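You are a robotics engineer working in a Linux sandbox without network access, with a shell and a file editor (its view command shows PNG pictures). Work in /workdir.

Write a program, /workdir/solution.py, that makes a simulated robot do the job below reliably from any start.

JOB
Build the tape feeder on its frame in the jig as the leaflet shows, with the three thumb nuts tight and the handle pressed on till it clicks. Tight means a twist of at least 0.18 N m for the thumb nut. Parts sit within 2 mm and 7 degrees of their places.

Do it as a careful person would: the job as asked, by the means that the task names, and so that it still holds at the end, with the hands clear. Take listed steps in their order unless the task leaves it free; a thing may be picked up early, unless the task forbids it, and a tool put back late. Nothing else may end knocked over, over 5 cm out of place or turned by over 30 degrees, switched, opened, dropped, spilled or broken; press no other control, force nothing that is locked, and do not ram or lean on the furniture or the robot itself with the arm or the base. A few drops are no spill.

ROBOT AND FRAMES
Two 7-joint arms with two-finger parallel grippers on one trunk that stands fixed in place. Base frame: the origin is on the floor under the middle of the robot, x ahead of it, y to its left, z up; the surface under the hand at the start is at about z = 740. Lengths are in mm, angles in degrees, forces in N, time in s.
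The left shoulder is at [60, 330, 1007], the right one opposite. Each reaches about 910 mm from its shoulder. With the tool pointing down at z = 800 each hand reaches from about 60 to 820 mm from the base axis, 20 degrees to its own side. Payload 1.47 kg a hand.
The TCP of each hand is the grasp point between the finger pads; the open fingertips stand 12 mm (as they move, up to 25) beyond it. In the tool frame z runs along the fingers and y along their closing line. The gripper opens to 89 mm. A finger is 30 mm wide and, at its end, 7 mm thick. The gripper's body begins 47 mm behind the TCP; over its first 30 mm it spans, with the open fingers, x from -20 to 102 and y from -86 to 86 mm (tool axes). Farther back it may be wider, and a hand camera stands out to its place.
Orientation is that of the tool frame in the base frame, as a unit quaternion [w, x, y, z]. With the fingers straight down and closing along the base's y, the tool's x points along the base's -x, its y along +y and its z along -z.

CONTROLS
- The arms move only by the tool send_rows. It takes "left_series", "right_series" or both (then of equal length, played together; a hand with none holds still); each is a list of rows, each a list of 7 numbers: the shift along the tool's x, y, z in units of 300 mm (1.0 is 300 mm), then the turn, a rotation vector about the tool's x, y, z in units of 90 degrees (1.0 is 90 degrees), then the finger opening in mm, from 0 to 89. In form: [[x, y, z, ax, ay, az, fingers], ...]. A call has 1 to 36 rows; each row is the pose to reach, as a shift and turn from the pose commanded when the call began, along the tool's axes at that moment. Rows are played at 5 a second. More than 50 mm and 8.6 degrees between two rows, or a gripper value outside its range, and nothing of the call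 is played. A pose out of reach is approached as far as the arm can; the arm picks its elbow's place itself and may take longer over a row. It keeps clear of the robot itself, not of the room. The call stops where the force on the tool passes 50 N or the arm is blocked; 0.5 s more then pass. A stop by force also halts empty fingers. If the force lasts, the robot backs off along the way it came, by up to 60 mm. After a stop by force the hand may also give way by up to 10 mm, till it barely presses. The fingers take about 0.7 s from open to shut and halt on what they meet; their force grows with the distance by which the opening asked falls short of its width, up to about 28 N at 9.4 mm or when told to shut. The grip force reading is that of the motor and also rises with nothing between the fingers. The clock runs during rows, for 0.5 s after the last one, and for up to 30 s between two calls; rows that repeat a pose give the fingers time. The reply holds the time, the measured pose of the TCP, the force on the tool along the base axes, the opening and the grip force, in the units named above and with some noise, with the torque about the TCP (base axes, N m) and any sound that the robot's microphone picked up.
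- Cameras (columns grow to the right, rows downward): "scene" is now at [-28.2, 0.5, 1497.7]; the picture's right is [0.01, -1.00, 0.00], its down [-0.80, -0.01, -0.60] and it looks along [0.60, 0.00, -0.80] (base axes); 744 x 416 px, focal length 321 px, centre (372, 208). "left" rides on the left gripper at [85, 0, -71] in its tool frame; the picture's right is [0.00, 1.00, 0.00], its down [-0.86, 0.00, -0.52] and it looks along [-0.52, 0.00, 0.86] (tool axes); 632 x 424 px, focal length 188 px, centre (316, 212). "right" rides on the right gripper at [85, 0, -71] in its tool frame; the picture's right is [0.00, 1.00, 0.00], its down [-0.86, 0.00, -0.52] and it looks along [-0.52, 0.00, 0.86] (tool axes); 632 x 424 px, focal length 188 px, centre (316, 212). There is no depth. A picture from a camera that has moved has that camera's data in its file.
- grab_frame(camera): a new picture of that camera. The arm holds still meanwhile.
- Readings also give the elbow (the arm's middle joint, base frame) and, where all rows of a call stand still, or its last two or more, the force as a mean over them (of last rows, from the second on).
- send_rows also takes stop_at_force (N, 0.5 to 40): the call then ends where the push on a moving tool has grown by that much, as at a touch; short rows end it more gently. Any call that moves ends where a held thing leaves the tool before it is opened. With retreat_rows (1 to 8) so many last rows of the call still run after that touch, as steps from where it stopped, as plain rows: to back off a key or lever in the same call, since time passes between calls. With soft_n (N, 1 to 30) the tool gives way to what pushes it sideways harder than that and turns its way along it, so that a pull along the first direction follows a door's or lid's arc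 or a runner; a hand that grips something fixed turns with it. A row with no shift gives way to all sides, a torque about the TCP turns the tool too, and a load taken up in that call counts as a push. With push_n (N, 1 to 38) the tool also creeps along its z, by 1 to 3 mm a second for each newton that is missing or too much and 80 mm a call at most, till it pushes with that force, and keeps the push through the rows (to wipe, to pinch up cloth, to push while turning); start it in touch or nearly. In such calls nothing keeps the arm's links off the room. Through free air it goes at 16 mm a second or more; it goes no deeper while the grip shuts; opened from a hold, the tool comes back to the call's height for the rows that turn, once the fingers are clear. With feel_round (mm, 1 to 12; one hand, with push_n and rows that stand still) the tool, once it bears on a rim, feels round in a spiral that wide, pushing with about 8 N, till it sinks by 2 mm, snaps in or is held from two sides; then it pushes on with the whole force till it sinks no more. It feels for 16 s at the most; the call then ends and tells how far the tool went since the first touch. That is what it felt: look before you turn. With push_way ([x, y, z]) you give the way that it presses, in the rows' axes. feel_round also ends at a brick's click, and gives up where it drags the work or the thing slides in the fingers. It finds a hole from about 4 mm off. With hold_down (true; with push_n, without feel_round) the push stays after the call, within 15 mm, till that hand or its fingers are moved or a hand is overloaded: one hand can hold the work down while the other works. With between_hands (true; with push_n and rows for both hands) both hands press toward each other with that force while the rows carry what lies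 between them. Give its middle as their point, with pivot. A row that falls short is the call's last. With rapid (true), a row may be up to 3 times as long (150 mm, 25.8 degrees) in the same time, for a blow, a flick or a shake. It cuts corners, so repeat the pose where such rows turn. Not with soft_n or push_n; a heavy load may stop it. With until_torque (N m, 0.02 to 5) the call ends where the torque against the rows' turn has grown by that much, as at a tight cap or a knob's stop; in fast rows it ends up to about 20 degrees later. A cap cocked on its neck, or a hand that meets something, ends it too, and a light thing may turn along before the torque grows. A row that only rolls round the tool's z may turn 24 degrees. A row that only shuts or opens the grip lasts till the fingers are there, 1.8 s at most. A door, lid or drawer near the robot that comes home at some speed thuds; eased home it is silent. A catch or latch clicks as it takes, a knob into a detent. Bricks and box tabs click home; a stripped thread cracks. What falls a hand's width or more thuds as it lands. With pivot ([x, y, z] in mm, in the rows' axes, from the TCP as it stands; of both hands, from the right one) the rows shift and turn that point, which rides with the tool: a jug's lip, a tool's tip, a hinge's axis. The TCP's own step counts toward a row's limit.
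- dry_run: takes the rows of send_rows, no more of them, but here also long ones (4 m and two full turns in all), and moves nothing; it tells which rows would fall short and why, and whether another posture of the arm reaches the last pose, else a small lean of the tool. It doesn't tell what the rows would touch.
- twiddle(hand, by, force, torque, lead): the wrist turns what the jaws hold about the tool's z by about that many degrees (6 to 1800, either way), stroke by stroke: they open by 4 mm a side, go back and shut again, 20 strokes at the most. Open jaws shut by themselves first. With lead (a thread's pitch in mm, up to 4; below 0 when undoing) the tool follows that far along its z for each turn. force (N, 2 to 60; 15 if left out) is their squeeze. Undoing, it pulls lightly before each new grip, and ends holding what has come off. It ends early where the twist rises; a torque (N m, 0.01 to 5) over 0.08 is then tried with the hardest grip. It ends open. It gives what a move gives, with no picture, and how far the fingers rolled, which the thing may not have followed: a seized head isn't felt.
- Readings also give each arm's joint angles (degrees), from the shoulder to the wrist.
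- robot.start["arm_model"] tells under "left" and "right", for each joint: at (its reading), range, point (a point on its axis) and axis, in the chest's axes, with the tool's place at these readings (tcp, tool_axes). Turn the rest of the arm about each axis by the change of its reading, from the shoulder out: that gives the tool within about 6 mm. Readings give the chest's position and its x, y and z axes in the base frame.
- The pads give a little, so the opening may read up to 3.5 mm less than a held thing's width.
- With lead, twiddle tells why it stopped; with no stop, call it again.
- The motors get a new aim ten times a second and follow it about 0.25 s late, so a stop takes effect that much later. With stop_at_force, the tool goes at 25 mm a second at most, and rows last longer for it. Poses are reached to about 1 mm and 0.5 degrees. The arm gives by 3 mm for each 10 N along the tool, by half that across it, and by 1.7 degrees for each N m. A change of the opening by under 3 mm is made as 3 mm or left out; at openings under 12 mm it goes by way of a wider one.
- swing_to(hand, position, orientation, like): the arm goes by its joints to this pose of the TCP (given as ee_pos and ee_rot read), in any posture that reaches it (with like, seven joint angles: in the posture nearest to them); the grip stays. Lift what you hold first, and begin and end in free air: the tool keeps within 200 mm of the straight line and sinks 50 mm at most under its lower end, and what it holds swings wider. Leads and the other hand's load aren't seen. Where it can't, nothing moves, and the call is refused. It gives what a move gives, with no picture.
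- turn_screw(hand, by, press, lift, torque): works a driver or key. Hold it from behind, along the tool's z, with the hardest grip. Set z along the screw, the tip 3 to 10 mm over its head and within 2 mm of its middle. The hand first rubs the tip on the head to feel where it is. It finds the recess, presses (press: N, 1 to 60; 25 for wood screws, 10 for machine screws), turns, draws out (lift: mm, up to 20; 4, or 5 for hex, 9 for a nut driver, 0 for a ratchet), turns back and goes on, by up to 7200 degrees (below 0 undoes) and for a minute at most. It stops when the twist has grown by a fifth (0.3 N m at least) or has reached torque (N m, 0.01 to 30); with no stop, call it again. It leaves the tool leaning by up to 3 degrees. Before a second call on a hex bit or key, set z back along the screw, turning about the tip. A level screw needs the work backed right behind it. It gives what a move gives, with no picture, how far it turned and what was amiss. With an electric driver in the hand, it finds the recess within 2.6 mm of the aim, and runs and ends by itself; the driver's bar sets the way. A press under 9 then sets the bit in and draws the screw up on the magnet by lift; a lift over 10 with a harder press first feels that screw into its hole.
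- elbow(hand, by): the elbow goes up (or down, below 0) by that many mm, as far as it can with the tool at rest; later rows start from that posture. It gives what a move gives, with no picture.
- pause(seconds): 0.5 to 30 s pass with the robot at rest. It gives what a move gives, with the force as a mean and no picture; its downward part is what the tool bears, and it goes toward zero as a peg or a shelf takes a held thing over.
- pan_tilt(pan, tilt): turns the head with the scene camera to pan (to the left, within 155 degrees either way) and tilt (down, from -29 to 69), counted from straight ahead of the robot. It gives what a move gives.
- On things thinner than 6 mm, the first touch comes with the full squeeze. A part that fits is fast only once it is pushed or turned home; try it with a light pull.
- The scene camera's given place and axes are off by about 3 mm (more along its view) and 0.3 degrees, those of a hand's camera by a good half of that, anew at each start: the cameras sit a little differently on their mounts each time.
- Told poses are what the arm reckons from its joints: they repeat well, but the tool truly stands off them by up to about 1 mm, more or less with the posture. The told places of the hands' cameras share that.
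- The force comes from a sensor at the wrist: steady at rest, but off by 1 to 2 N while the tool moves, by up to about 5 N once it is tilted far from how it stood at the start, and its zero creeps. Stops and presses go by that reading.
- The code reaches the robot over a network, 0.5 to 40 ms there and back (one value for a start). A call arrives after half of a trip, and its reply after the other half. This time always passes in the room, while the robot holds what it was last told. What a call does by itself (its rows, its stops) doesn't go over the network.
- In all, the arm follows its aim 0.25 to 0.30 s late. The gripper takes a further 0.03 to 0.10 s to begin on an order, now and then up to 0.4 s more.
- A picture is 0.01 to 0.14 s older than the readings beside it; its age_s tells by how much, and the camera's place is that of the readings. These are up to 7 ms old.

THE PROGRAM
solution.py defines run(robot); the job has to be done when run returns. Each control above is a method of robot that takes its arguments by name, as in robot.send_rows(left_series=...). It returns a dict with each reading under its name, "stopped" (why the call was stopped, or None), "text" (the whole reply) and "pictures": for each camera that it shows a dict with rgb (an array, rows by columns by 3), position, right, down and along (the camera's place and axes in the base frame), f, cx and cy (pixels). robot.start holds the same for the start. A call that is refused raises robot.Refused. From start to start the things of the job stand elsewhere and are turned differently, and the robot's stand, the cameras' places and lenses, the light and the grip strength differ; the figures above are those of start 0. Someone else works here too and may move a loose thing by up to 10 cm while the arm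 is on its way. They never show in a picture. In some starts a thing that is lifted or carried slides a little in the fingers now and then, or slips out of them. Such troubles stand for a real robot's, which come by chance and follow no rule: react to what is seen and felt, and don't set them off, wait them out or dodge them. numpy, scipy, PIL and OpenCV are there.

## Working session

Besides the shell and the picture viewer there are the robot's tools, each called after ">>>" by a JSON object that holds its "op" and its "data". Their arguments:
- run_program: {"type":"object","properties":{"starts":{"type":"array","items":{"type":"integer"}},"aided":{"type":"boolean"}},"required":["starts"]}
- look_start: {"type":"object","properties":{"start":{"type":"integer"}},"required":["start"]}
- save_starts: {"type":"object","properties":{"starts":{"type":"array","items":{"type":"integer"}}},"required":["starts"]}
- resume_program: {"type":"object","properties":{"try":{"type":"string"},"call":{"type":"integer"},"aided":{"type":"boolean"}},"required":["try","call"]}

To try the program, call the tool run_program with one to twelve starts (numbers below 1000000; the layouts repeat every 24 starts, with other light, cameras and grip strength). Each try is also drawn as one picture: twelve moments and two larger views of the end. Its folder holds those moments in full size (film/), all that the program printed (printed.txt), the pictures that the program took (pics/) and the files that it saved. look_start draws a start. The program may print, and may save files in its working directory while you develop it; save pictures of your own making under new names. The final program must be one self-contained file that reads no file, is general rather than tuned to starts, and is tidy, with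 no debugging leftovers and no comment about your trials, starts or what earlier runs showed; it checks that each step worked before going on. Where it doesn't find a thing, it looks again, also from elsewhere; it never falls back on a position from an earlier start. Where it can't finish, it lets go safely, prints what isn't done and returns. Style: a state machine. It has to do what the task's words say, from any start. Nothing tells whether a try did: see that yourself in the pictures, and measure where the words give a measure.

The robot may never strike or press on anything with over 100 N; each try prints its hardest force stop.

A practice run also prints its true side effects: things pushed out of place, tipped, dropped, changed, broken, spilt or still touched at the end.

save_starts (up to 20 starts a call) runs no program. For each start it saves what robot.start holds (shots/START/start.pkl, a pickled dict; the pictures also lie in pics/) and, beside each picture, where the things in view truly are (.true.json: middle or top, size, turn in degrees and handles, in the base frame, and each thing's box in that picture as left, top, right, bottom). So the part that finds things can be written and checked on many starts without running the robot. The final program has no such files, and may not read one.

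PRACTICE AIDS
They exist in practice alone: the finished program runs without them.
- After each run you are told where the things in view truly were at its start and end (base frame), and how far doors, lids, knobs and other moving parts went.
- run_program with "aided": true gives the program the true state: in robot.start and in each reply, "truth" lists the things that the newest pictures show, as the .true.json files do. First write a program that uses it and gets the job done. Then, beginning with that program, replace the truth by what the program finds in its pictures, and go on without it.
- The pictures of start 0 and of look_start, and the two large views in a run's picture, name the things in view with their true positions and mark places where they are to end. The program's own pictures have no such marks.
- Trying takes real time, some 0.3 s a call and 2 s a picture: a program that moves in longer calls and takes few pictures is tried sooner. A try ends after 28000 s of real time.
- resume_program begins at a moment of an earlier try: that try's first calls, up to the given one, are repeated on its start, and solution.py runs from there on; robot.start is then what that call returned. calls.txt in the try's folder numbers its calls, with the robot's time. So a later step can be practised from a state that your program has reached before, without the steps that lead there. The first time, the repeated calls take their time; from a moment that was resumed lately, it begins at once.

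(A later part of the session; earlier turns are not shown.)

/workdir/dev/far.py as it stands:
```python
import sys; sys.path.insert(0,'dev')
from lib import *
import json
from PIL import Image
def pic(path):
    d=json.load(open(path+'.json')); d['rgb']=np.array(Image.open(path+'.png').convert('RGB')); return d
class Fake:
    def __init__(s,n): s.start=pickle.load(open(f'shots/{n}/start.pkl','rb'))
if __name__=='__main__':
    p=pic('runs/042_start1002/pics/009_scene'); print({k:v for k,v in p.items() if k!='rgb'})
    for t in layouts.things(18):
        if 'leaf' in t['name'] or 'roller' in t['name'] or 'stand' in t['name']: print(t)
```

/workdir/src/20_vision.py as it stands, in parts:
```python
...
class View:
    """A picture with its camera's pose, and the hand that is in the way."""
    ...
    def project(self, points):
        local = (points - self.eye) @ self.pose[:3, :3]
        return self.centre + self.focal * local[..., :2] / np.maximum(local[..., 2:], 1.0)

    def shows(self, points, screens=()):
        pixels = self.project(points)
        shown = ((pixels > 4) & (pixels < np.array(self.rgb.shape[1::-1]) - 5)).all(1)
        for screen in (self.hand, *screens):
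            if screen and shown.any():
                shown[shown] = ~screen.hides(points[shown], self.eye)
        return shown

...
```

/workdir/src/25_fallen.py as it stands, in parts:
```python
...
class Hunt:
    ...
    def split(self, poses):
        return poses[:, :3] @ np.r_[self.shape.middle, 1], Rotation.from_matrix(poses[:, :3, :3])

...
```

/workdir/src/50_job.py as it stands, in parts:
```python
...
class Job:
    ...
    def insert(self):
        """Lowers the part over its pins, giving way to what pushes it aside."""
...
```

View /workdir/runs/043_start1022/film.png

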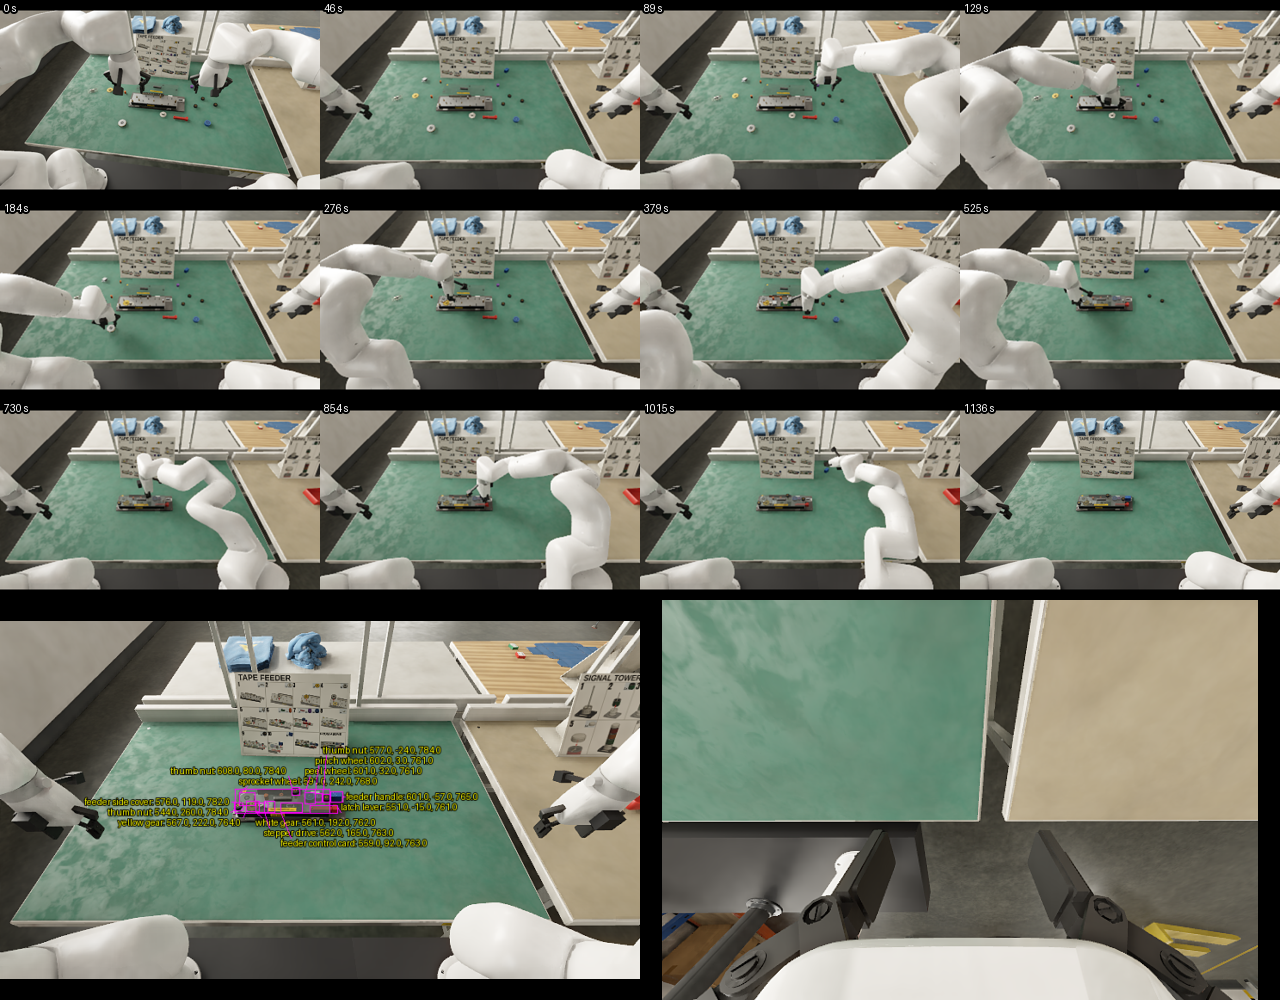

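View /tmp/far.png

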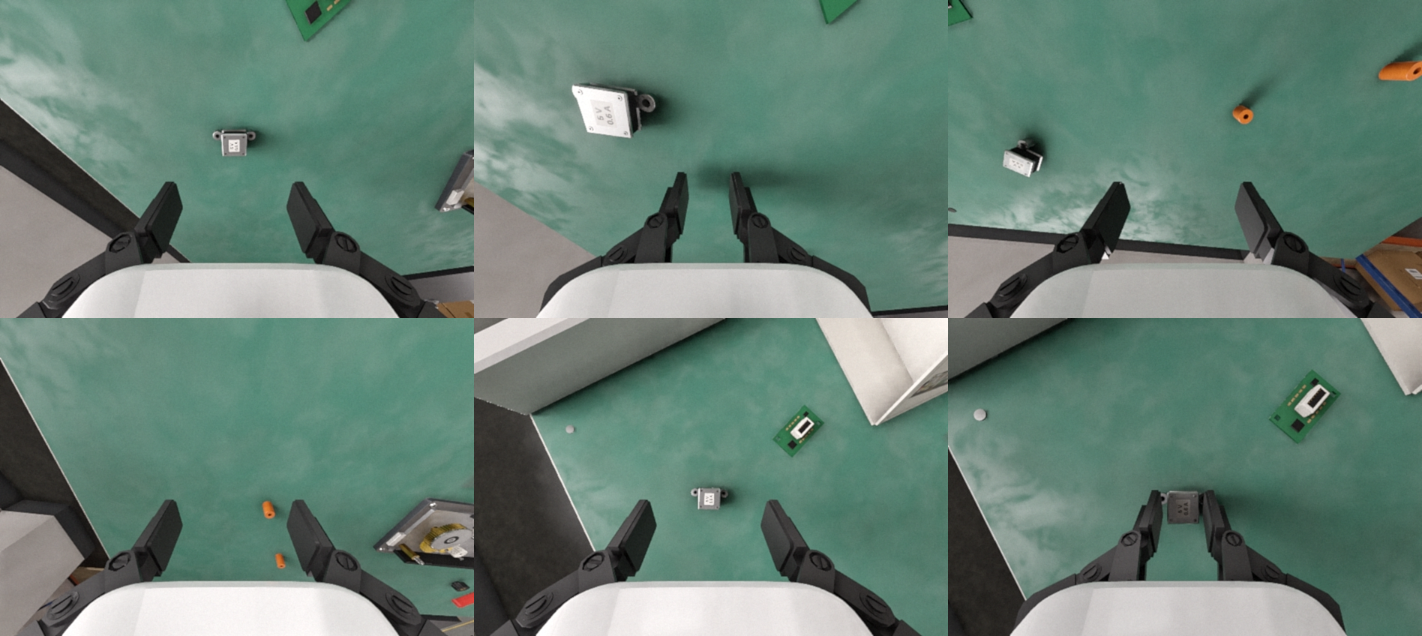

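>>> {"op": "run_program", "data": {"starts": [2016,2017,2019,2020,2021,2022]}}

```text
start 2016: the program ran to its end; ended at 961 s after 572 calls; force stops 0; side effects: none; picture: runs/044_start2016/film.png
truly, at the start (base frame, mm): white gear middle [741.0, 450.0, 751.0], turned 120.0 degrees; yellow gear middle [586.0, 223.0, 747.0], turned -114.0 degrees; sprocket wheel middle [726.0, 193.0, 745.0], turned -100.0 degrees; stepper drive middle [640.0, 503.0, 751.0], turned 125.0 degrees; feeder control card middle [345.0, 104.0, 746.0], turned -87.0 degrees; guide roller middle [654.0, 237.0, 750.0], turned 93.0 degrees; guide roller middle [511.0, 222.0, 750.0], turned -21.0 degrees; peel wheel middle [743.0, -240.0, 749.0], turned 21.0 degrees; pinch wheel middle [611.0, -372.0, 749.0], turned -141.0 degrees; latch lever middle [550.0, -467.0, 749.0], turned 146.0 degrees; feeder side cover middle [703.0, -25.0, 748.0], turned -87.0 degrees; thumb nut middle [430.0, -189.0, 747.0], turned 51.0 degrees; thumb nut middle [390.0, -50.0, 747.0], turned -39.0 degrees; thumb nut middle [573.0, -278.0, 747.0], turned -10.0 degrees; feeder handle middle [563.0, -230.0, 753.0], turned -4.0 degrees; feeder frame middle [576.0, -2.0, 766.0], turned -90.0 degrees
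truly, at the end (base frame, mm): white gear middle [562.0, 92.0, 762.0], turned 131.0 degrees; yellow gear middle [567.0, 121.0, 764.0], turned -143.0 degrees; sprocket wheel middle [592.0, 142.0, 768.0], turned -101.0 degrees; stepper drive middle [562.0, 65.0, 763.0], turned -90.0 degrees; feeder control card middle [559.0, -8.0, 763.0], turned -90.0 degrees; guide roller middle [605.0, 28.0, 762.0], turned 94.0 degrees; guide roller middle [603.0, 80.0, 762.0], turned -23.0 degrees; peel wheel middle [601.0, -68.0, 761.0], turned 41.0 degrees; pinch wheel middle [601.0, -98.0, 761.0], turned -128.0 degrees; latch lever middle [551.0, -115.0, 761.0], turned -90.0 degrees; feeder side cover middle [576.0, 19.0, 782.0], turned -90.0 degrees; thumb nut middle [608.0, -20.0, 784.0], turned 19.0 degrees; thumb nut middle [545.0, 160.0, 784.0], turned -68.0 degrees; thumb nut middle [577.0, -124.0, 784.0], turned -27.0 degrees; feeder handle middle [601.0, -157.0, 765.0], turned 90.0 degrees
CARRY: the left arm did not get through: stopped in row 22 (left hand): the held thing left the tool; the commanded pose is now the measured one
white gear fitted
yellow gear fitted
sprocket wheel fitted
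stepper drive fitted
control card fitted
guide roller fitted
guide roller fitted
latch lever fitted
pinch wheel fitted
peel wheel fitted
side cover fitted
thumb nut fitted
thumb nut fitted
thumb nut fitted
handle fitted
done

start 2017: the program ran to its end; ended at 1149 s after 668 calls; force stops 0; side effects: none; picture: runs/044_start2017/film.png
truly, at the start (base frame, mm): white gear middle [480.0, 196.0, 751.0], turned -111.0 degrees; yellow gear middle [751.0, 309.0, 747.0], turned -25.0 degrees; sprocket wheel middle [777.0, 184.0, 745.0], turned -163.0 degrees; stepper drive middle [645.0, 233.0, 751.0], turned -84.0 degrees; feeder control card middle [646.0, 313.0, 746.0], turned -174.0 degrees; guide roller middle [807.0, 339.0, 750.0], turned -27.0 degrees; guide roller middle [584.0, 170.0, 750.0], turned -8.0 degrees; peel wheel middle [783.0, -394.0, 749.0], turned -95.0 degrees; pinch wheel middle [660.0, -366.0, 749.0], turned 46.0 degrees; latch lever middle [687.0, -519.0, 749.0], turned -143.0 degrees; feeder side cover middle [813.0, -39.0, 748.0], turned 92.0 degrees; thumb nut middle [707.0, 11.0, 747.0], turned -163.0 degrees; thumb nut middle [507.0, -166.0, 747.0], turned -25.0 degrees; thumb nut middle [395.0, -331.0, 747.0], turned 57.0 degrees; feeder handle middle [713.0, -68.0, 753.0], turned 66.0 degrees; feeder frame middle [626.0, -52.0, 766.0], turned -90.0 degrees
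truly, at the end (base frame, mm): white gear middle [612.0, 42.0, 762.0], turned -112.0 degrees; yellow gear middle [617.0, 71.0, 764.0], turned -63.0 degrees; sprocket wheel middle [642.0, 92.0, 768.0], turned -164.0 degrees; stepper drive middle [612.0, 15.0, 763.0], turned -90.0 degrees; feeder control card middle [609.0, -58.0, 763.0], turned -90.0 degrees; guide roller middle [655.0, -22.0, 762.0], turned -29.0 degrees; guide roller middle [653.0, 30.0, 762.0], turned -5.0 degrees; peel wheel middle [651.0, -118.0, 761.0], turned -67.0 degrees; pinch wheel middle [651.0, -148.0, 761.0], turned 46.0 degrees; latch lever middle [601.0, -165.0, 761.0], turned -89.0 degrees; feeder side cover middle [626.0, -31.0, 782.0], turned -90.0 degrees; thumb nut middle [627.0, -174.0, 784.0], turned -179.0 degrees; thumb nut middle [595.0, 110.0, 784.0], turned -58.0 degrees; thumb nut middle [658.0, -70.0, 784.0], turned 20.0 degrees; feeder handle middle [651.0, -207.0, 765.0], turned 90.0 degrees
white gear fitted
yellow gear fitted
sprocket wheel fitted
stepper drive fitted
control card fitted
guide roller fitted
guide roller fitted
latch lever fitted
pinch wheel fitted
peel wheel fitted
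side cover fitted
thumb nut fitted
thumb nut fitted
thumb nut fitted
handle fitted
done

start 2019: the program ran to its end; ended at 948 s after 576 calls; force stops 0; side effects: none; picture: runs/044_start2019/film.png
truly, at the start (base frame, mm): white gear middle [672.0, 128.0, 751.0], turned -36.0 degrees; yellow gear middle [755.0, 186.0, 747.0], turned -43.0 degrees; sprocket wheel middle [381.0, 220.0, 745.0], turned 22.0 degrees; stepper drive middle [724.0, 385.0, 751.0], turned 45.0 degrees; feeder control card middle [582.0, 241.0, 746.0], turned -179.0 degrees; guide roller middle [437.0, 90.0, 750.0], turned 82.0 degrees; guide roller middle [522.0, 149.0, 750.0], turned 33.0 degrees; peel wheel middle [383.0, -233.0, 749.0], turned 34.0 degrees; pinch wheel middle [491.0, -96.0, 749.0], turned 24.0 degrees; latch lever middle [623.0, -511.0, 749.0], turned 74.0 degrees; feeder side cover middle [734.0, -88.0, 748.0], turned -92.0 degrees; thumb nut middle [775.0, -348.0, 747.0], turned -75.0 degrees; thumb nut middle [599.0, -370.0, 747.0], turned 82.0 degrees; thumb nut middle [353.0, -368.0, 747.0], turned 172.0 degrees; feeder handle middle [425.0, -474.0, 753.0], turned 21.0 degrees; feeder frame middle [576.0, -102.0, 766.0], turned -90.0 degrees
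truly, at the end (base frame, mm): white gear middle [562.0, -9.0, 762.0], turned -34.0 degrees; yellow gear middle [567.0, 21.0, 764.0], turned -47.0 degrees; sprocket wheel middle [592.0, 41.0, 768.0], turned 22.0 degrees; stepper drive middle [562.0, -36.0, 763.0], turned -90.0 degrees; feeder control card middle [559.0, -108.0, 763.0], turned -90.0 degrees; guide roller middle [605.0, -73.0, 762.0], turned 80.0 degrees; guide roller middle [603.0, -21.0, 762.0], turned 31.0 degrees; peel wheel middle [601.0, -169.0, 761.0], turned 48.0 degrees; pinch wheel middle [601.0, -198.0, 761.0], turned 46.0 degrees; latch lever middle [550.0, -215.0, 761.0], turned -91.0 degrees; feeder side cover middle [576.0, -81.0, 782.0], turned -90.0 degrees; thumb nut middle [577.0, -224.0, 784.0], turned -139.0 degrees; thumb nut middle [545.0, 60.0, 784.0], turned 59.0 degrees; thumb nut middle [608.0, -120.0, 784.0], turned 147.0 degrees; feeder handle middle [601.0, -257.0, 765.0], turned 90.0 degrees
white gear fitted
yellow gear fitted
sprocket wheel fitted
stepper drive fitted
control card fitted
guide roller fitted
guide roller fitted
latch lever fitted
pinch wheel fitted
peel wheel fitted
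side cover fitted
thumb nut fitted
thumb nut fitted
thumb nut fitted
handle fitted
done

start 2020: the program ran to its end; ended at 950 s after 579 calls; force stops 0; side effects: none; picture: runs/044_start2020/film.png
truly, at the start (base frame, mm): white gear middle [625.0, 248.0, 751.0], turned -149.0 degrees; yellow gear middle [397.0, 415.0, 747.0], turned 165.0 degrees; sprocket wheel middle [535.0, 219.0, 745.0], turned -177.0 degrees; stepper drive middle [743.0, 162.0, 751.0], turned -49.0 degrees; feeder control card middle [398.0, 279.0, 746.0], turned -5.0 degrees; guide roller middle [593.0, 404.0, 750.0], turned 13.0 degrees; guide roller middle [690.0, 406.0, 750.0], turned -27.0 degrees; peel wheel middle [635.0, -321.0, 749.0], turned 128.0 degrees; pinch wheel middle [756.0, -315.0, 749.0], turned -99.0 degrees; latch lever middle [709.0, -487.0, 749.0], turned 52.0 degrees; feeder side cover middle [761.0, -70.0, 748.0], turned -83.0 degrees; thumb nut middle [414.0, -12.0, 747.0], turned 159.0 degrees; thumb nut middle [415.0, -247.0, 747.0], turned -163.0 degrees; thumb nut middle [547.0, -306.0, 747.0], turned -159.0 degrees; feeder handle middle [631.0, -397.0, 753.0], turned -177.0 degrees; feeder frame middle [576.0, -2.0, 766.0], turned -90.0 degrees
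truly, at the end (base frame, mm): white gear middle [561.0, 92.0, 762.0], turned -149.0 degrees; yellow gear middle [567.0, 121.0, 764.0], turned 120.0 degrees; sprocket wheel middle [591.0, 142.0, 768.0], turned -102.0 degrees; stepper drive middle [561.0, 64.0, 763.0], turned -90.0 degrees; feeder control card middle [559.0, -8.0, 763.0], turned -90.0 degrees; guide roller middle [603.0, 80.0, 762.0], turned 4.0 degrees; guide roller middle [605.0, 28.0, 762.0], turned -29.0 degrees; peel wheel middle [601.0, -68.0, 761.0], turned 160.0 degrees; pinch wheel middle [601.0, -98.0, 761.0], turned -89.0 degrees; latch lever middle [551.0, -115.0, 761.0], turned -90.0 degrees; feeder side cover middle [576.0, 19.0, 782.0], turned -90.0 degrees; thumb nut middle [544.0, 160.0, 784.0], turned 91.0 degrees; thumb nut middle [608.0, -20.0, 784.0], turned 174.0 degrees; thumb nut middle [577.0, -124.0, 784.0], turned 113.0 degrees; feeder handle middle [601.0, -157.0, 765.0], turned -90.0 degrees
GRASP: the white gear is not between the fingers
white gear fitted
yellow gear fitted
sprocket wheel fitted
stepper drive fitted
control card fitted
guide roller fitted
guide roller fitted
latch lever fitted
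pinch wheel fitted
peel wheel fitted
side cover fitted
thumb nut fitted
thumb nut fitted
thumb nut fitted
handle fitted
done

start 2021: the program ran to its end; ended at 905 s after 557 calls; force stops 0; side effects: none; picture: runs/044_start2021/film.png
truly, at the start (base frame, mm): white gear middle [443.0, -60.0, 751.0], turned 73.0 degrees; yellow gear middle [599.0, 447.0, 747.0], turned 47.0 degrees; sprocket wheel middle [636.0, 187.0, 745.0], turned -114.0 degrees; stepper drive middle [690.0, 428.0, 751.0], turned 43.0 degrees; feeder control card middle [720.0, 295.0, 746.0], turned 152.0 degrees; guide roller middle [508.0, 227.0, 750.0], turned -129.0 degrees; guide roller middle [702.0, 233.0, 750.0], turned -22.0 degrees; peel wheel middle [439.0, -130.0, 749.0], turned 92.0 degrees; pinch wheel middle [471.0, -185.0, 749.0], turned 41.0 degrees; latch lever middle [711.0, -316.0, 749.0], turned -18.0 degrees; feeder side cover middle [811.0, -73.0, 748.0], turned -90.0 degrees; thumb nut middle [449.0, -282.0, 747.0], turned 155.0 degrees; thumb nut middle [600.0, -411.0, 747.0], turned 115.0 degrees; thumb nut middle [632.0, -293.0, 747.0], turned 72.0 degrees; feeder handle middle [658.0, -432.0, 753.0], turned -170.0 degrees; feeder frame middle [626.0, -52.0, 766.0], turned -90.0 degrees
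truly, at the end (base frame, mm): white gear middle [611.0, 42.0, 762.0], turned 80.0 degrees; yellow gear middle [617.0, 72.0, 764.0], turned -6.0 degrees; sprocket wheel middle [641.0, 92.0, 768.0], turned -114.0 degrees; stepper drive middle [612.0, 14.0, 763.0], turned -90.0 degrees; feeder control card middle [609.0, -58.0, 763.0], turned -90.0 degrees; guide roller middle [653.0, 30.0, 762.0], turned -128.0 degrees; guide roller middle [656.0, -22.0, 762.0], turned -21.0 degrees; peel wheel middle [651.0, -118.0, 761.0], turned 102.0 degrees; pinch wheel middle [651.0, -148.0, 761.0], turned 45.0 degrees; latch lever middle [602.0, -165.0, 761.0], turned -90.0 degrees; feeder side cover middle [627.0, -31.0, 782.0], turned -90.0 degrees; thumb nut middle [627.0, -174.0, 784.0], turned 131.0 degrees; thumb nut middle [594.0, 110.0, 784.0], turned 83.0 degrees; thumb nut middle [658.0, -70.0, 784.0], turned 47.0 degrees; feeder handle middle [651.0, -207.0, 765.0], turned -90.0 degrees
white gear fitted
yellow gear fitted
sprocket wheel fitted
stepper drive fitted
control card fitted
guide roller fitted
guide roller fitted
latch lever fitted
pinch wheel fitted
peel wheel fitted
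side cover fitted
thumb nut fitted
thumb nut fitted
thumb nut fitted
handle fitted
done

start 2022: the program ran to its end; ended at 919 s after 563 calls; force stops 0; side effects: none; picture: runs/044_start2022/film.png
truly, at the start (base frame, mm): white gear middle [543.0, 432.0, 751.0], turned 179.0 degrees; yellow gear middle [600.0, 260.0, 747.0], turned 96.0 degrees; sprocket wheel middle [553.0, 161.0, 745.0], turned -17.0 degrees; stepper drive middle [682.0, 88.0, 751.0], turned -170.0 degrees; feeder control card middle [781.0, 141.0, 746.0], turned -135.0 degrees; guide roller middle [353.0, 21.0, 750.0], turned -139.0 degrees; guide roller middle [761.0, 223.0, 750.0], turned -68.0 degrees; peel wheel middle [816.0, -331.0, 749.0], turned -102.0 degrees; pinch wheel middle [428.0, -432.0, 749.0], turned 63.0 degrees; latch lever middle [407.0, -108.0, 749.0], turned -21.0 degrees; feeder side cover middle [753.0, -117.0, 748.0], turned -94.0 degrees; thumb nut middle [537.0, -468.0, 747.0], turned -100.0 degrees; thumb nut middle [625.0, -337.0, 747.0], turned 135.0 degrees; thumb nut middle [297.0, -345.0, 747.0], turned 84.0 degrees; feeder handle middle [642.0, -467.0, 753.0], turned 72.0 degrees; feeder frame middle [576.0, -102.0, 766.0], turned -90.0 degrees
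truly, at the end (base frame, mm): white gear middle [561.0, -9.0, 762.0], turned 167.0 degrees; yellow gear middle [567.0, 21.0, 764.0], turned 63.0 degrees; sprocket wheel middle [591.0, 42.0, 768.0], turned -18.0 degrees; stepper drive middle [561.0, -36.0, 763.0], turned -90.0 degrees; feeder control card middle [559.0, -109.0, 763.0], turned -90.0 degrees; guide roller middle [603.0, -20.0, 762.0], turned -130.0 degrees; guide roller middle [605.0, -73.0, 762.0], turned -69.0 degrees; peel wheel middle [601.0, -168.0, 761.0], turned -79.0 degrees; pinch wheel middle [601.0, -198.0, 761.0], turned 67.0 degrees; latch lever middle [551.0, -215.0, 761.0], turned -91.0 degrees; feeder side cover middle [576.0, -82.0, 782.0], turned -90.0 degrees; thumb nut middle [577.0, -224.0, 784.0], turned -124.0 degrees; thumb nut middle [608.0, -120.0, 784.0], turned 105.0 degrees; thumb nut middle [544.0, 60.0, 784.0], turned 49.0 degrees; feeder handle middle [601.0, -257.0, 765.0], turned 90.0 degrees
white gear fitted
yellow gear fitted
sprocket wheel fitted
stepper drive fitted
control card fitted
guide roller fitted
guide roller fitted
latch lever fitted
pinch wheel fitted
peel wheel fitted
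side cover fitted
thumb nut fitted
thumb nut fitted
thumb nut fitted
handle fitted
done
```

>>> {"op": "run_program", "data": {"starts": [31207,48009,72010,96011,120012,240013]}}

```text
start 31207: the program ran to its end; ended at 1190 s after 706 calls; force stops 0; side effects: none; picture: runs/045_start31207/film.png
truly, at the start (base frame, mm): white gear middle [446.0, 313.0, 751.0], turned 126.0 degrees; yellow gear middle [371.0, 46.0, 747.0], turned -24.0 degrees; sprocket wheel middle [580.0, 279.0, 745.0], turned -78.0 degrees; stepper drive middle [684.0, 337.0, 751.0], turned 27.0 degrees; feeder control card middle [800.0, 374.0, 746.0], turned -60.0 degrees; guide roller middle [414.0, 400.0, 750.0], turned -19.0 degrees; guide roller middle [498.0, 426.0, 750.0], turned 96.0 degrees; peel wheel middle [766.0, -338.0, 749.0], turned -31.0 degrees; pinch wheel middle [447.0, -58.0, 749.0], turned -106.0 degrees; latch lever middle [497.0, -401.0, 749.0], turned -25.0 degrees; feeder side cover middle [722.0, 15.0, 748.0], turned 95.0 degrees; thumb nut middle [858.0, -233.0, 747.0], turned 84.0 degrees; thumb nut middle [646.0, -239.0, 747.0], turned 161.0 degrees; thumb nut middle [868.0, -341.0, 747.0], turned 134.0 degrees; feeder handle middle [605.0, -369.0, 753.0], turned 4.0 degrees; feeder frame middle [576.0, -2.0, 766.0], turned -90.0 degrees
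truly, at the end (base frame, mm): white gear middle [562.0, 92.0, 762.0], turned 135.0 degrees; yellow gear middle [567.0, 122.0, 764.0], turned -29.0 degrees; sprocket wheel middle [592.0, 142.0, 768.0], turned -78.0 degrees; stepper drive middle [562.0, 65.0, 763.0], turned -90.0 degrees; feeder control card middle [560.0, -8.0, 763.0], turned -90.0 degrees; peel wheel middle [601.0, -68.0, 761.0], turned 1.0 degrees; pinch wheel middle [601.0, -98.0, 761.0], turned -95.0 degrees; latch lever middle [551.0, -115.0, 761.0], turned -90.0 degrees; feeder side cover middle [576.0, 20.0, 782.0], turned -90.0 degrees; thumb nut middle [608.0, -20.0, 784.0], turned 57.0 degrees; thumb nut middle [545.0, 160.0, 784.0], turned 116.0 degrees; thumb nut middle [577.0, -124.0, 784.0], turned 51.0 degrees; feeder handle middle [601.0, -157.0, 765.0], turned 90.0 degrees
white gear fitted
yellow gear fitted
sprocket wheel fitted
stepper drive fitted
control card fitted
guide roller fitted
guide roller fitted
latch lever fitted
pinch wheel fitted
GRASP: the peel wheel is not between the fingers
peel wheel fitted
side cover fitted
thumb nut fitted
thumb nut fitted
CARRY: the right arm did not get through: stopped in row 10 (right hand): the held thing left the tool; the commanded pose is now the measured one
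thumb nut fitted
handle fitted
done

start 48009: the program ran to its end; ended at 1013 s after 612 calls; force stops 0; side effects: none; picture: runs/045_start48009/film.png
truly, at the start (base frame, mm): white gear middle [695.0, 264.0, 751.0], turned -16.0 degrees; yellow gear middle [438.0, 130.0, 747.0], turned -151.0 degrees; sprocket wheel middle [604.0, 306.0, 745.0], turned 12.0 degrees; stepper drive middle [445.0, 265.0, 751.0], turned 171.0 degrees; feeder control card middle [753.0, 380.0, 746.0], turned -19.0 degrees; guide roller middle [890.0, 413.0, 750.0], turned -174.0 degrees; guide roller middle [445.0, 458.0, 750.0], turned 49.0 degrees; peel wheel middle [560.0, -180.0, 749.0], turned 105.0 degrees; pinch wheel middle [623.0, -170.0, 749.0], turned -121.0 degrees; latch lever middle [439.0, -312.0, 749.0], turned -178.0 degrees; feeder side cover middle [722.0, 26.0, 748.0], turned 85.0 degrees; thumb nut middle [461.0, -199.0, 747.0], turned 26.0 degrees; thumb nut middle [598.0, -310.0, 747.0], turned -141.0 degrees; thumb nut middle [680.0, -177.0, 747.0], turned 52.0 degrees; feeder handle middle [673.0, -271.0, 753.0], turned 88.0 degrees; feeder frame middle [576.0, 48.0, 766.0], turned -90.0 degrees
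truly, at the end (base frame, mm): white gear middle [561.0, 142.0, 762.0], turned -20.0 degrees; yellow gear middle [567.0, 172.0, 764.0], turned -162.0 degrees; sprocket wheel middle [591.0, 192.0, 768.0], turned 10.0 degrees; stepper drive middle [562.0, 115.0, 763.0], turned -90.0 degrees; feeder control card middle [559.0, 42.0, 763.0], turned -90.0 degrees; guide roller middle [605.0, 78.0, 762.0], turned -174.0 degrees; guide roller middle [603.0, 130.0, 762.0], turned 46.0 degrees; peel wheel middle [601.0, -17.0, 761.0], turned 116.0 degrees; pinch wheel middle [601.0, -47.0, 761.0], turned -84.0 degrees; latch lever middle [552.0, -65.0, 761.0], turned -90.0 degrees; feeder side cover middle [577.0, 70.0, 782.0], turned -90.0 degrees; thumb nut middle [544.0, 210.0, 784.0], turned -4.0 degrees; thumb nut middle [608.0, 30.0, 784.0], turned 111.0 degrees; thumb nut middle [577.0, -74.0, 784.0], turned 24.0 degrees; feeder handle middle [601.0, -107.0, 765.0], turned 90.0 degrees
white gear fitted
yellow gear fitted
sprocket wheel fitted
stepper drive fitted
control card fitted
guide roller fitted
guide roller fitted
latch lever fitted
pinch wheel fitted
peel wheel fitted
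side cover fitted
thumb nut fitted
thumb nut fitted
thumb nut fitted
handle fitted
done

start 72010: the program ran to its end; ended at 915 s after 574 calls; force stops 0; side effects: none; picture: runs/045_start72010/film.png
truly, at the start (base frame, mm): white gear middle [506.0, 305.0, 751.0], turned 170.0 degrees; yellow gear middle [373.0, 387.0, 747.0], turned 100.0 degrees; sprocket wheel middle [383.0, 5.0, 745.0], turned 135.0 degrees; stepper drive middle [422.0, 229.0, 751.0], turned -138.0 degrees; feeder control card middle [647.0, 374.0, 746.0], turned -12.0 degrees; guide roller middle [498.0, 129.0, 750.0], turned -167.0 degrees; guide roller middle [565.0, 280.0, 750.0], turned -91.0 degrees; peel wheel middle [438.0, -93.0, 749.0], turned -167.0 degrees; pinch wheel middle [796.0, -181.0, 749.0], turned -24.0 degrees; latch lever middle [645.0, -376.0, 749.0], turned -14.0 degrees; feeder side cover middle [746.0, 26.0, 748.0], turned -81.0 degrees; thumb nut middle [376.0, -188.0, 747.0], turned -165.0 degrees; thumb nut middle [682.0, -486.0, 747.0], turned 164.0 degrees; thumb nut middle [662.0, -234.0, 747.0], turned -80.0 degrees; feeder handle middle [729.0, -285.0, 753.0], turned -110.0 degrees; feeder frame middle [576.0, -2.0, 766.0], turned -90.0 degrees
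truly, at the end (base frame, mm): white gear middle [561.0, 92.0, 762.0], turned 172.0 degrees; yellow gear middle [566.0, 121.0, 764.0], turned 51.0 degrees; sprocket wheel middle [591.0, 142.0, 768.0], turned 150.0 degrees; stepper drive middle [561.0, 65.0, 763.0], turned -90.0 degrees; feeder control card middle [559.0, -8.0, 763.0], turned -90.0 degrees; guide roller middle [605.0, 28.0, 762.0], turned -172.0 degrees; guide roller middle [603.0, 80.0, 762.0], turned -88.0 degrees; peel wheel middle [601.0, -68.0, 761.0], turned -157.0 degrees; pinch wheel middle [601.0, -98.0, 761.0], turned -7.0 degrees; latch lever middle [551.0, -115.0, 761.0], turned -90.0 degrees; feeder side cover middle [576.0, 19.0, 782.0], turned -90.0 degrees; thumb nut middle [544.0, 160.0, 784.0], turned 159.0 degrees; thumb nut middle [577.0, -124.0, 784.0], turned 139.0 degrees; thumb nut middle [608.0, -20.0, 784.0], turned -103.0 degrees; feeder handle middle [601.0, -157.0, 765.0], turned -90.0 degrees
the white gear has been moved
white gear fitted
yellow gear fitted
sprocket wheel fitted
stepper drive fitted
control card fitted
guide roller fitted
guide roller fitted
latch lever fitted
pinch wheel fitted
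peel wheel fitted
side cover fitted
thumb nut fitted
thumb nut fitted
thumb nut fitted
handle fitted
done

start 96011: the program ran to its end; ended at 1402 s after 834 calls; force stops 0; side effects: none; picture: runs/045_start96011/film.png
truly, at the start (base frame, mm): white gear middle [460.0, 100.0, 751.0], turned -93.0 degrees; yellow gear middle [816.0, 451.0, 747.0], turned -144.0 degrees; sprocket wheel middle [633.0, 347.0, 745.0], turned 169.0 degrees; stepper drive middle [776.0, 348.0, 751.0], turned 167.0 degrees; feeder control card middle [431.0, 359.0, 746.0], turned 0.0 degrees; guide roller middle [832.0, 225.0, 750.0], turned -162.0 degrees; guide roller middle [671.0, 278.0, 750.0], turned -80.0 degrees; peel wheel middle [520.0, -15.0, 749.0], turned 87.0 degrees; pinch wheel middle [695.0, -324.0, 749.0], turned -47.0 degrees; latch lever middle [731.0, -216.0, 749.0], turned 150.0 degrees; feeder side cover middle [781.0, 13.0, 748.0], turned -96.0 degrees; thumb nut middle [825.0, -197.0, 747.0], turned 106.0 degrees; thumb nut middle [563.0, -216.0, 747.0], turned 28.0 degrees; thumb nut middle [607.0, -270.0, 747.0], turned -176.0 degrees; feeder handle middle [753.0, -389.0, 753.0], turned -149.0 degrees; feeder frame middle [626.0, 48.0, 766.0], turned -90.0 degrees
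truly, at the end (base frame, mm): white gear middle [612.0, 142.0, 762.0], turned -86.0 degrees; yellow gear middle [617.0, 172.0, 764.0], turned -161.0 degrees; sprocket wheel middle [641.0, 192.0, 768.0], turned 169.0 degrees; stepper drive middle [612.0, 115.0, 763.0], turned -89.0 degrees; feeder control card middle [610.0, 42.0, 763.0], turned -90.0 degrees; guide roller middle [656.0, 78.0, 762.0], turned -162.0 degrees; guide roller middle [653.0, 130.0, 762.0], turned -74.0 degrees; peel wheel middle [651.0, -18.0, 761.0], turned 99.0 degrees; pinch wheel middle [652.0, -47.0, 761.0], turned -40.0 degrees; latch lever middle [601.0, -65.0, 761.0], turned -90.0 degrees; feeder side cover middle [626.0, 69.0, 782.0], turned -90.0 degrees; thumb nut middle [627.0, -74.0, 784.0], turned 86.0 degrees; thumb nut middle [658.0, 30.0, 784.0], turned -70.0 degrees; thumb nut middle [594.0, 210.0, 784.0], turned 150.0 degrees; feeder handle middle [651.0, -107.0, 765.0], turned -90.0 degrees
GRASP: the white gear is not between the fingers
white gear fitted
yellow gear fitted
sprocket wheel fitted
stepper drive fitted
control card fitted
guide roller fitted
guide roller fitted
latch lever fitted
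pinch wheel fitted
peel wheel fitted
side cover fitted
thumb nut fitted
thumb nut fitted
thumb nut fitted
CARRY: the right arm did not get through: stopped in row 9 (right hand): the held thing left the tool; the commanded pose is now the measured one
handle fitted
done

start 120012: the program ran to its end; ended at 922 s after 575 calls; force stops 0; side effects: none; picture: runs/045_start120012/film.png
truly, at the start (base frame, mm): white gear middle [532.0, 332.0, 751.0], turned 106.0 degrees; yellow gear middle [677.0, 371.0, 747.0], turned -71.0 degrees; sprocket wheel middle [437.0, 106.0, 745.0], turned 52.0 degrees; stepper drive middle [553.0, 423.0, 751.0], turned -103.0 degrees; feeder control card middle [680.0, 471.0, 746.0], turned 89.0 degrees; guide roller middle [795.0, 506.0, 750.0], turned 14.0 degrees; guide roller middle [352.0, 193.0, 750.0], turned -35.0 degrees; peel wheel middle [540.0, -258.0, 749.0], turned 115.0 degrees; pinch wheel middle [624.0, -201.0, 749.0], turned -150.0 degrees; latch lever middle [709.0, -173.0, 749.0], turned 58.0 degrees; feeder side cover middle [707.0, 74.0, 748.0], turned -87.0 degrees; thumb nut middle [502.0, -135.0, 747.0], turned -37.0 degrees; thumb nut middle [336.0, -58.0, 747.0], turned -109.0 degrees; thumb nut middle [376.0, -122.0, 747.0], turned 111.0 degrees; feeder handle middle [453.0, -33.0, 753.0], turned -180.0 degrees; feeder frame middle [576.0, 98.0, 766.0], turned -90.0 degrees
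truly, at the end (base frame, mm): white gear middle [562.0, 192.0, 762.0], turned 109.0 degrees; yellow gear middle [567.0, 222.0, 764.0], turned -116.0 degrees; sprocket wheel middle [591.0, 242.0, 768.0], turned 52.0 degrees; stepper drive middle [561.0, 165.0, 763.0], turned -90.0 degrees; feeder control card middle [559.0, 92.0, 763.0], turned -90.0 degrees; guide roller middle [605.0, 128.0, 762.0], turned 12.0 degrees; guide roller middle [603.0, 180.0, 762.0], turned -36.0 degrees; peel wheel middle [601.0, 32.0, 761.0], turned 145.0 degrees; pinch wheel middle [601.0, 3.0, 761.0], turned -121.0 degrees; latch lever middle [551.0, -15.0, 761.0], turned -90.0 degrees; feeder side cover middle [577.0, 119.0, 782.0], turned -90.0 degrees; thumb nut middle [544.0, 260.0, 784.0], turned -72.0 degrees; thumb nut middle [608.0, 80.0, 784.0], turned -133.0 degrees; thumb nut middle [577.0, -24.0, 784.0], turned 82.0 degrees; feeder handle middle [601.0, -57.0, 765.0], turned -90.0 degrees
white gear fitted
yellow gear fitted
sprocket wheel fitted
stepper drive fitted
control card fitted
guide roller fitted
guide roller fitted
latch lever fitted
pinch wheel fitted
peel wheel fitted
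side cover fitted
thumb nut fitted
thumb nut fitted
thumb nut fitted
handle fitted
done

start 240013: the program ran to its end; ended at 917 s after 572 calls; force stops 0; side effects: none; picture: runs/045_start240013/film.png
truly, at the start (base frame, mm): white gear middle [425.0, 377.0, 751.0], turned -117.0 degrees; yellow gear middle [394.0, 31.0, 747.0], turned -4.0 degrees; sprocket wheel middle [356.0, 112.0, 745.0], turned 151.0 degrees; stepper drive middle [518.0, 304.0, 751.0], turned -133.0 degrees; feeder control card middle [682.0, 291.0, 746.0], turned -50.0 degrees; guide roller middle [482.0, 372.0, 750.0], turned -27.0 degrees; guide roller middle [778.0, 233.0, 750.0], turned 98.0 degrees; peel wheel middle [463.0, -14.0, 749.0], turned -132.0 degrees; pinch wheel middle [777.0, -255.0, 749.0], turned -34.0 degrees; latch lever middle [618.0, -355.0, 749.0], turned 74.0 degrees; feeder side cover middle [710.0, -16.0, 748.0], turned -86.0 degrees; thumb nut middle [439.0, -295.0, 747.0], turned 124.0 degrees; thumb nut middle [524.0, -330.0, 747.0], turned 96.0 degrees; thumb nut middle [481.0, -223.0, 747.0], turned -54.0 degrees; feeder handle middle [679.0, -316.0, 753.0], turned 177.0 degrees; feeder frame middle [576.0, -2.0, 766.0], turned -90.0 degrees
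truly, at the end (base frame, mm): white gear middle [562.0, 91.0, 762.0], turned -125.0 degrees; yellow gear middle [567.0, 121.0, 764.0], turned -6.0 degrees; sprocket wheel middle [591.0, 142.0, 768.0], turned 165.0 degrees; stepper drive middle [562.0, 64.0, 763.0], turned -90.0 degrees; feeder control card middle [559.0, -8.0, 763.0], turned -90.0 degrees; guide roller middle [603.0, 80.0, 762.0], turned -29.0 degrees; guide roller middle [605.0, 28.0, 762.0], turned 98.0 degrees; peel wheel middle [601.0, -68.0, 761.0], turned -130.0 degrees; pinch wheel middle [601.0, -98.0, 761.0], turned -2.0 degrees; latch lever middle [551.0, -115.0, 761.0], turned -90.0 degrees; feeder side cover middle [576.0, 18.0, 782.0], turned -90.0 degrees; thumb nut middle [608.0, -20.0, 784.0], turned 102.0 degrees; thumb nut middle [577.0, -124.0, 784.0], turned 72.0 degrees; thumb nut middle [544.0, 160.0, 784.0], turned -88.0 degrees; feeder handle middle [601.0, -157.0, 765.0], turned -90.0 degrees
white gear fitted
yellow gear fitted
sprocket wheel fitted
stepper drive fitted
control card fitted
guide roller fitted
guide roller fitted
latch lever fitted
pinch wheel fitted
peel wheel fitted
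side cover fitted
thumb nut fitted
thumb nut fitted
thumb nut fitted
handle fitted
done
```

```bash
cd /workdir && cat > /tmp/v.py <<'EOF'
import sys; sys.path.insert(0,'dev')
from far import *
# 31207: last view that shows the rollers
fs=sorted(glob.glob('runs/045_start31207/pics/*t.json'))
ims=[]
for f in fs[::-1]:
    v=View(pic(f[:-5])); P=np.array([[603,80,762.],[605,28,762]])
    if v.shows(P).all() and (v.project(P)[:,1]<300).all() and np.linalg.norm(v.eye-P[0])<220:
        c=v.project(P).mean(0).astype(int); x0,y0=max(c[0]-130,0),max(c[1]-90,0)
        ims.append(cv2.resize(v.rgb[y0:y0+180,x0:x0+260].astype(np.uint8),(650,450),interpolation=cv2.INTER_CUBIC)); print(f)
        if len(ims)==2: break
Image.fromarray(np.hstack(ims)).save('/tmp/far.png')
fs=[f for f in sorted(glob.glob('runs/045_start96011/pics/*t.json')) if int(f.split('/')[-1][:3])>590]
print(len(fs),[f.split('/')[-1][:3] for f in fs])
ims=[]
for f in fs[:64]:
    im=cv2.resize(pic(f[:-5])['rgb'][110:330,166:466],(190,139),interpolation=cv2.INTER_AREA); cv2.putText(im,f.split('/')[-1][:5],(2,12),0,.45,(255,255,0),1); ims.append(im)
while len(ims)%8: ims.append(ims[0]*0)
Image.fromarray(np.vstack([np.hstack(ims[i:i+8]) for i in range(0,len(ims),8)])).save('/tmp/far2.png')
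EOF
python /tmp/v.py
```

```text
runs/045_start31207/pics/482_right.json
runs/045_start31207/pics/480_right.json
66 ['593', '596', '600', '602', '611', '613', '616', '618', '623', '625', '634', '636', '639', '641', '645', '647', '658', '660', '663', '665', '669', '671', '680', '683', '686', '688', '692', '694', '704', '706', '708', '711', '715', '717', '726', '728', '730', '732', '736', '738', '748', '750', '752', '754', '758', '760', '763', '765', '827', '829', '833', '835', '841', '843', '845', '852', '854', '863', '865', '868', '870', '874', '876', '879', '881', '893']
```

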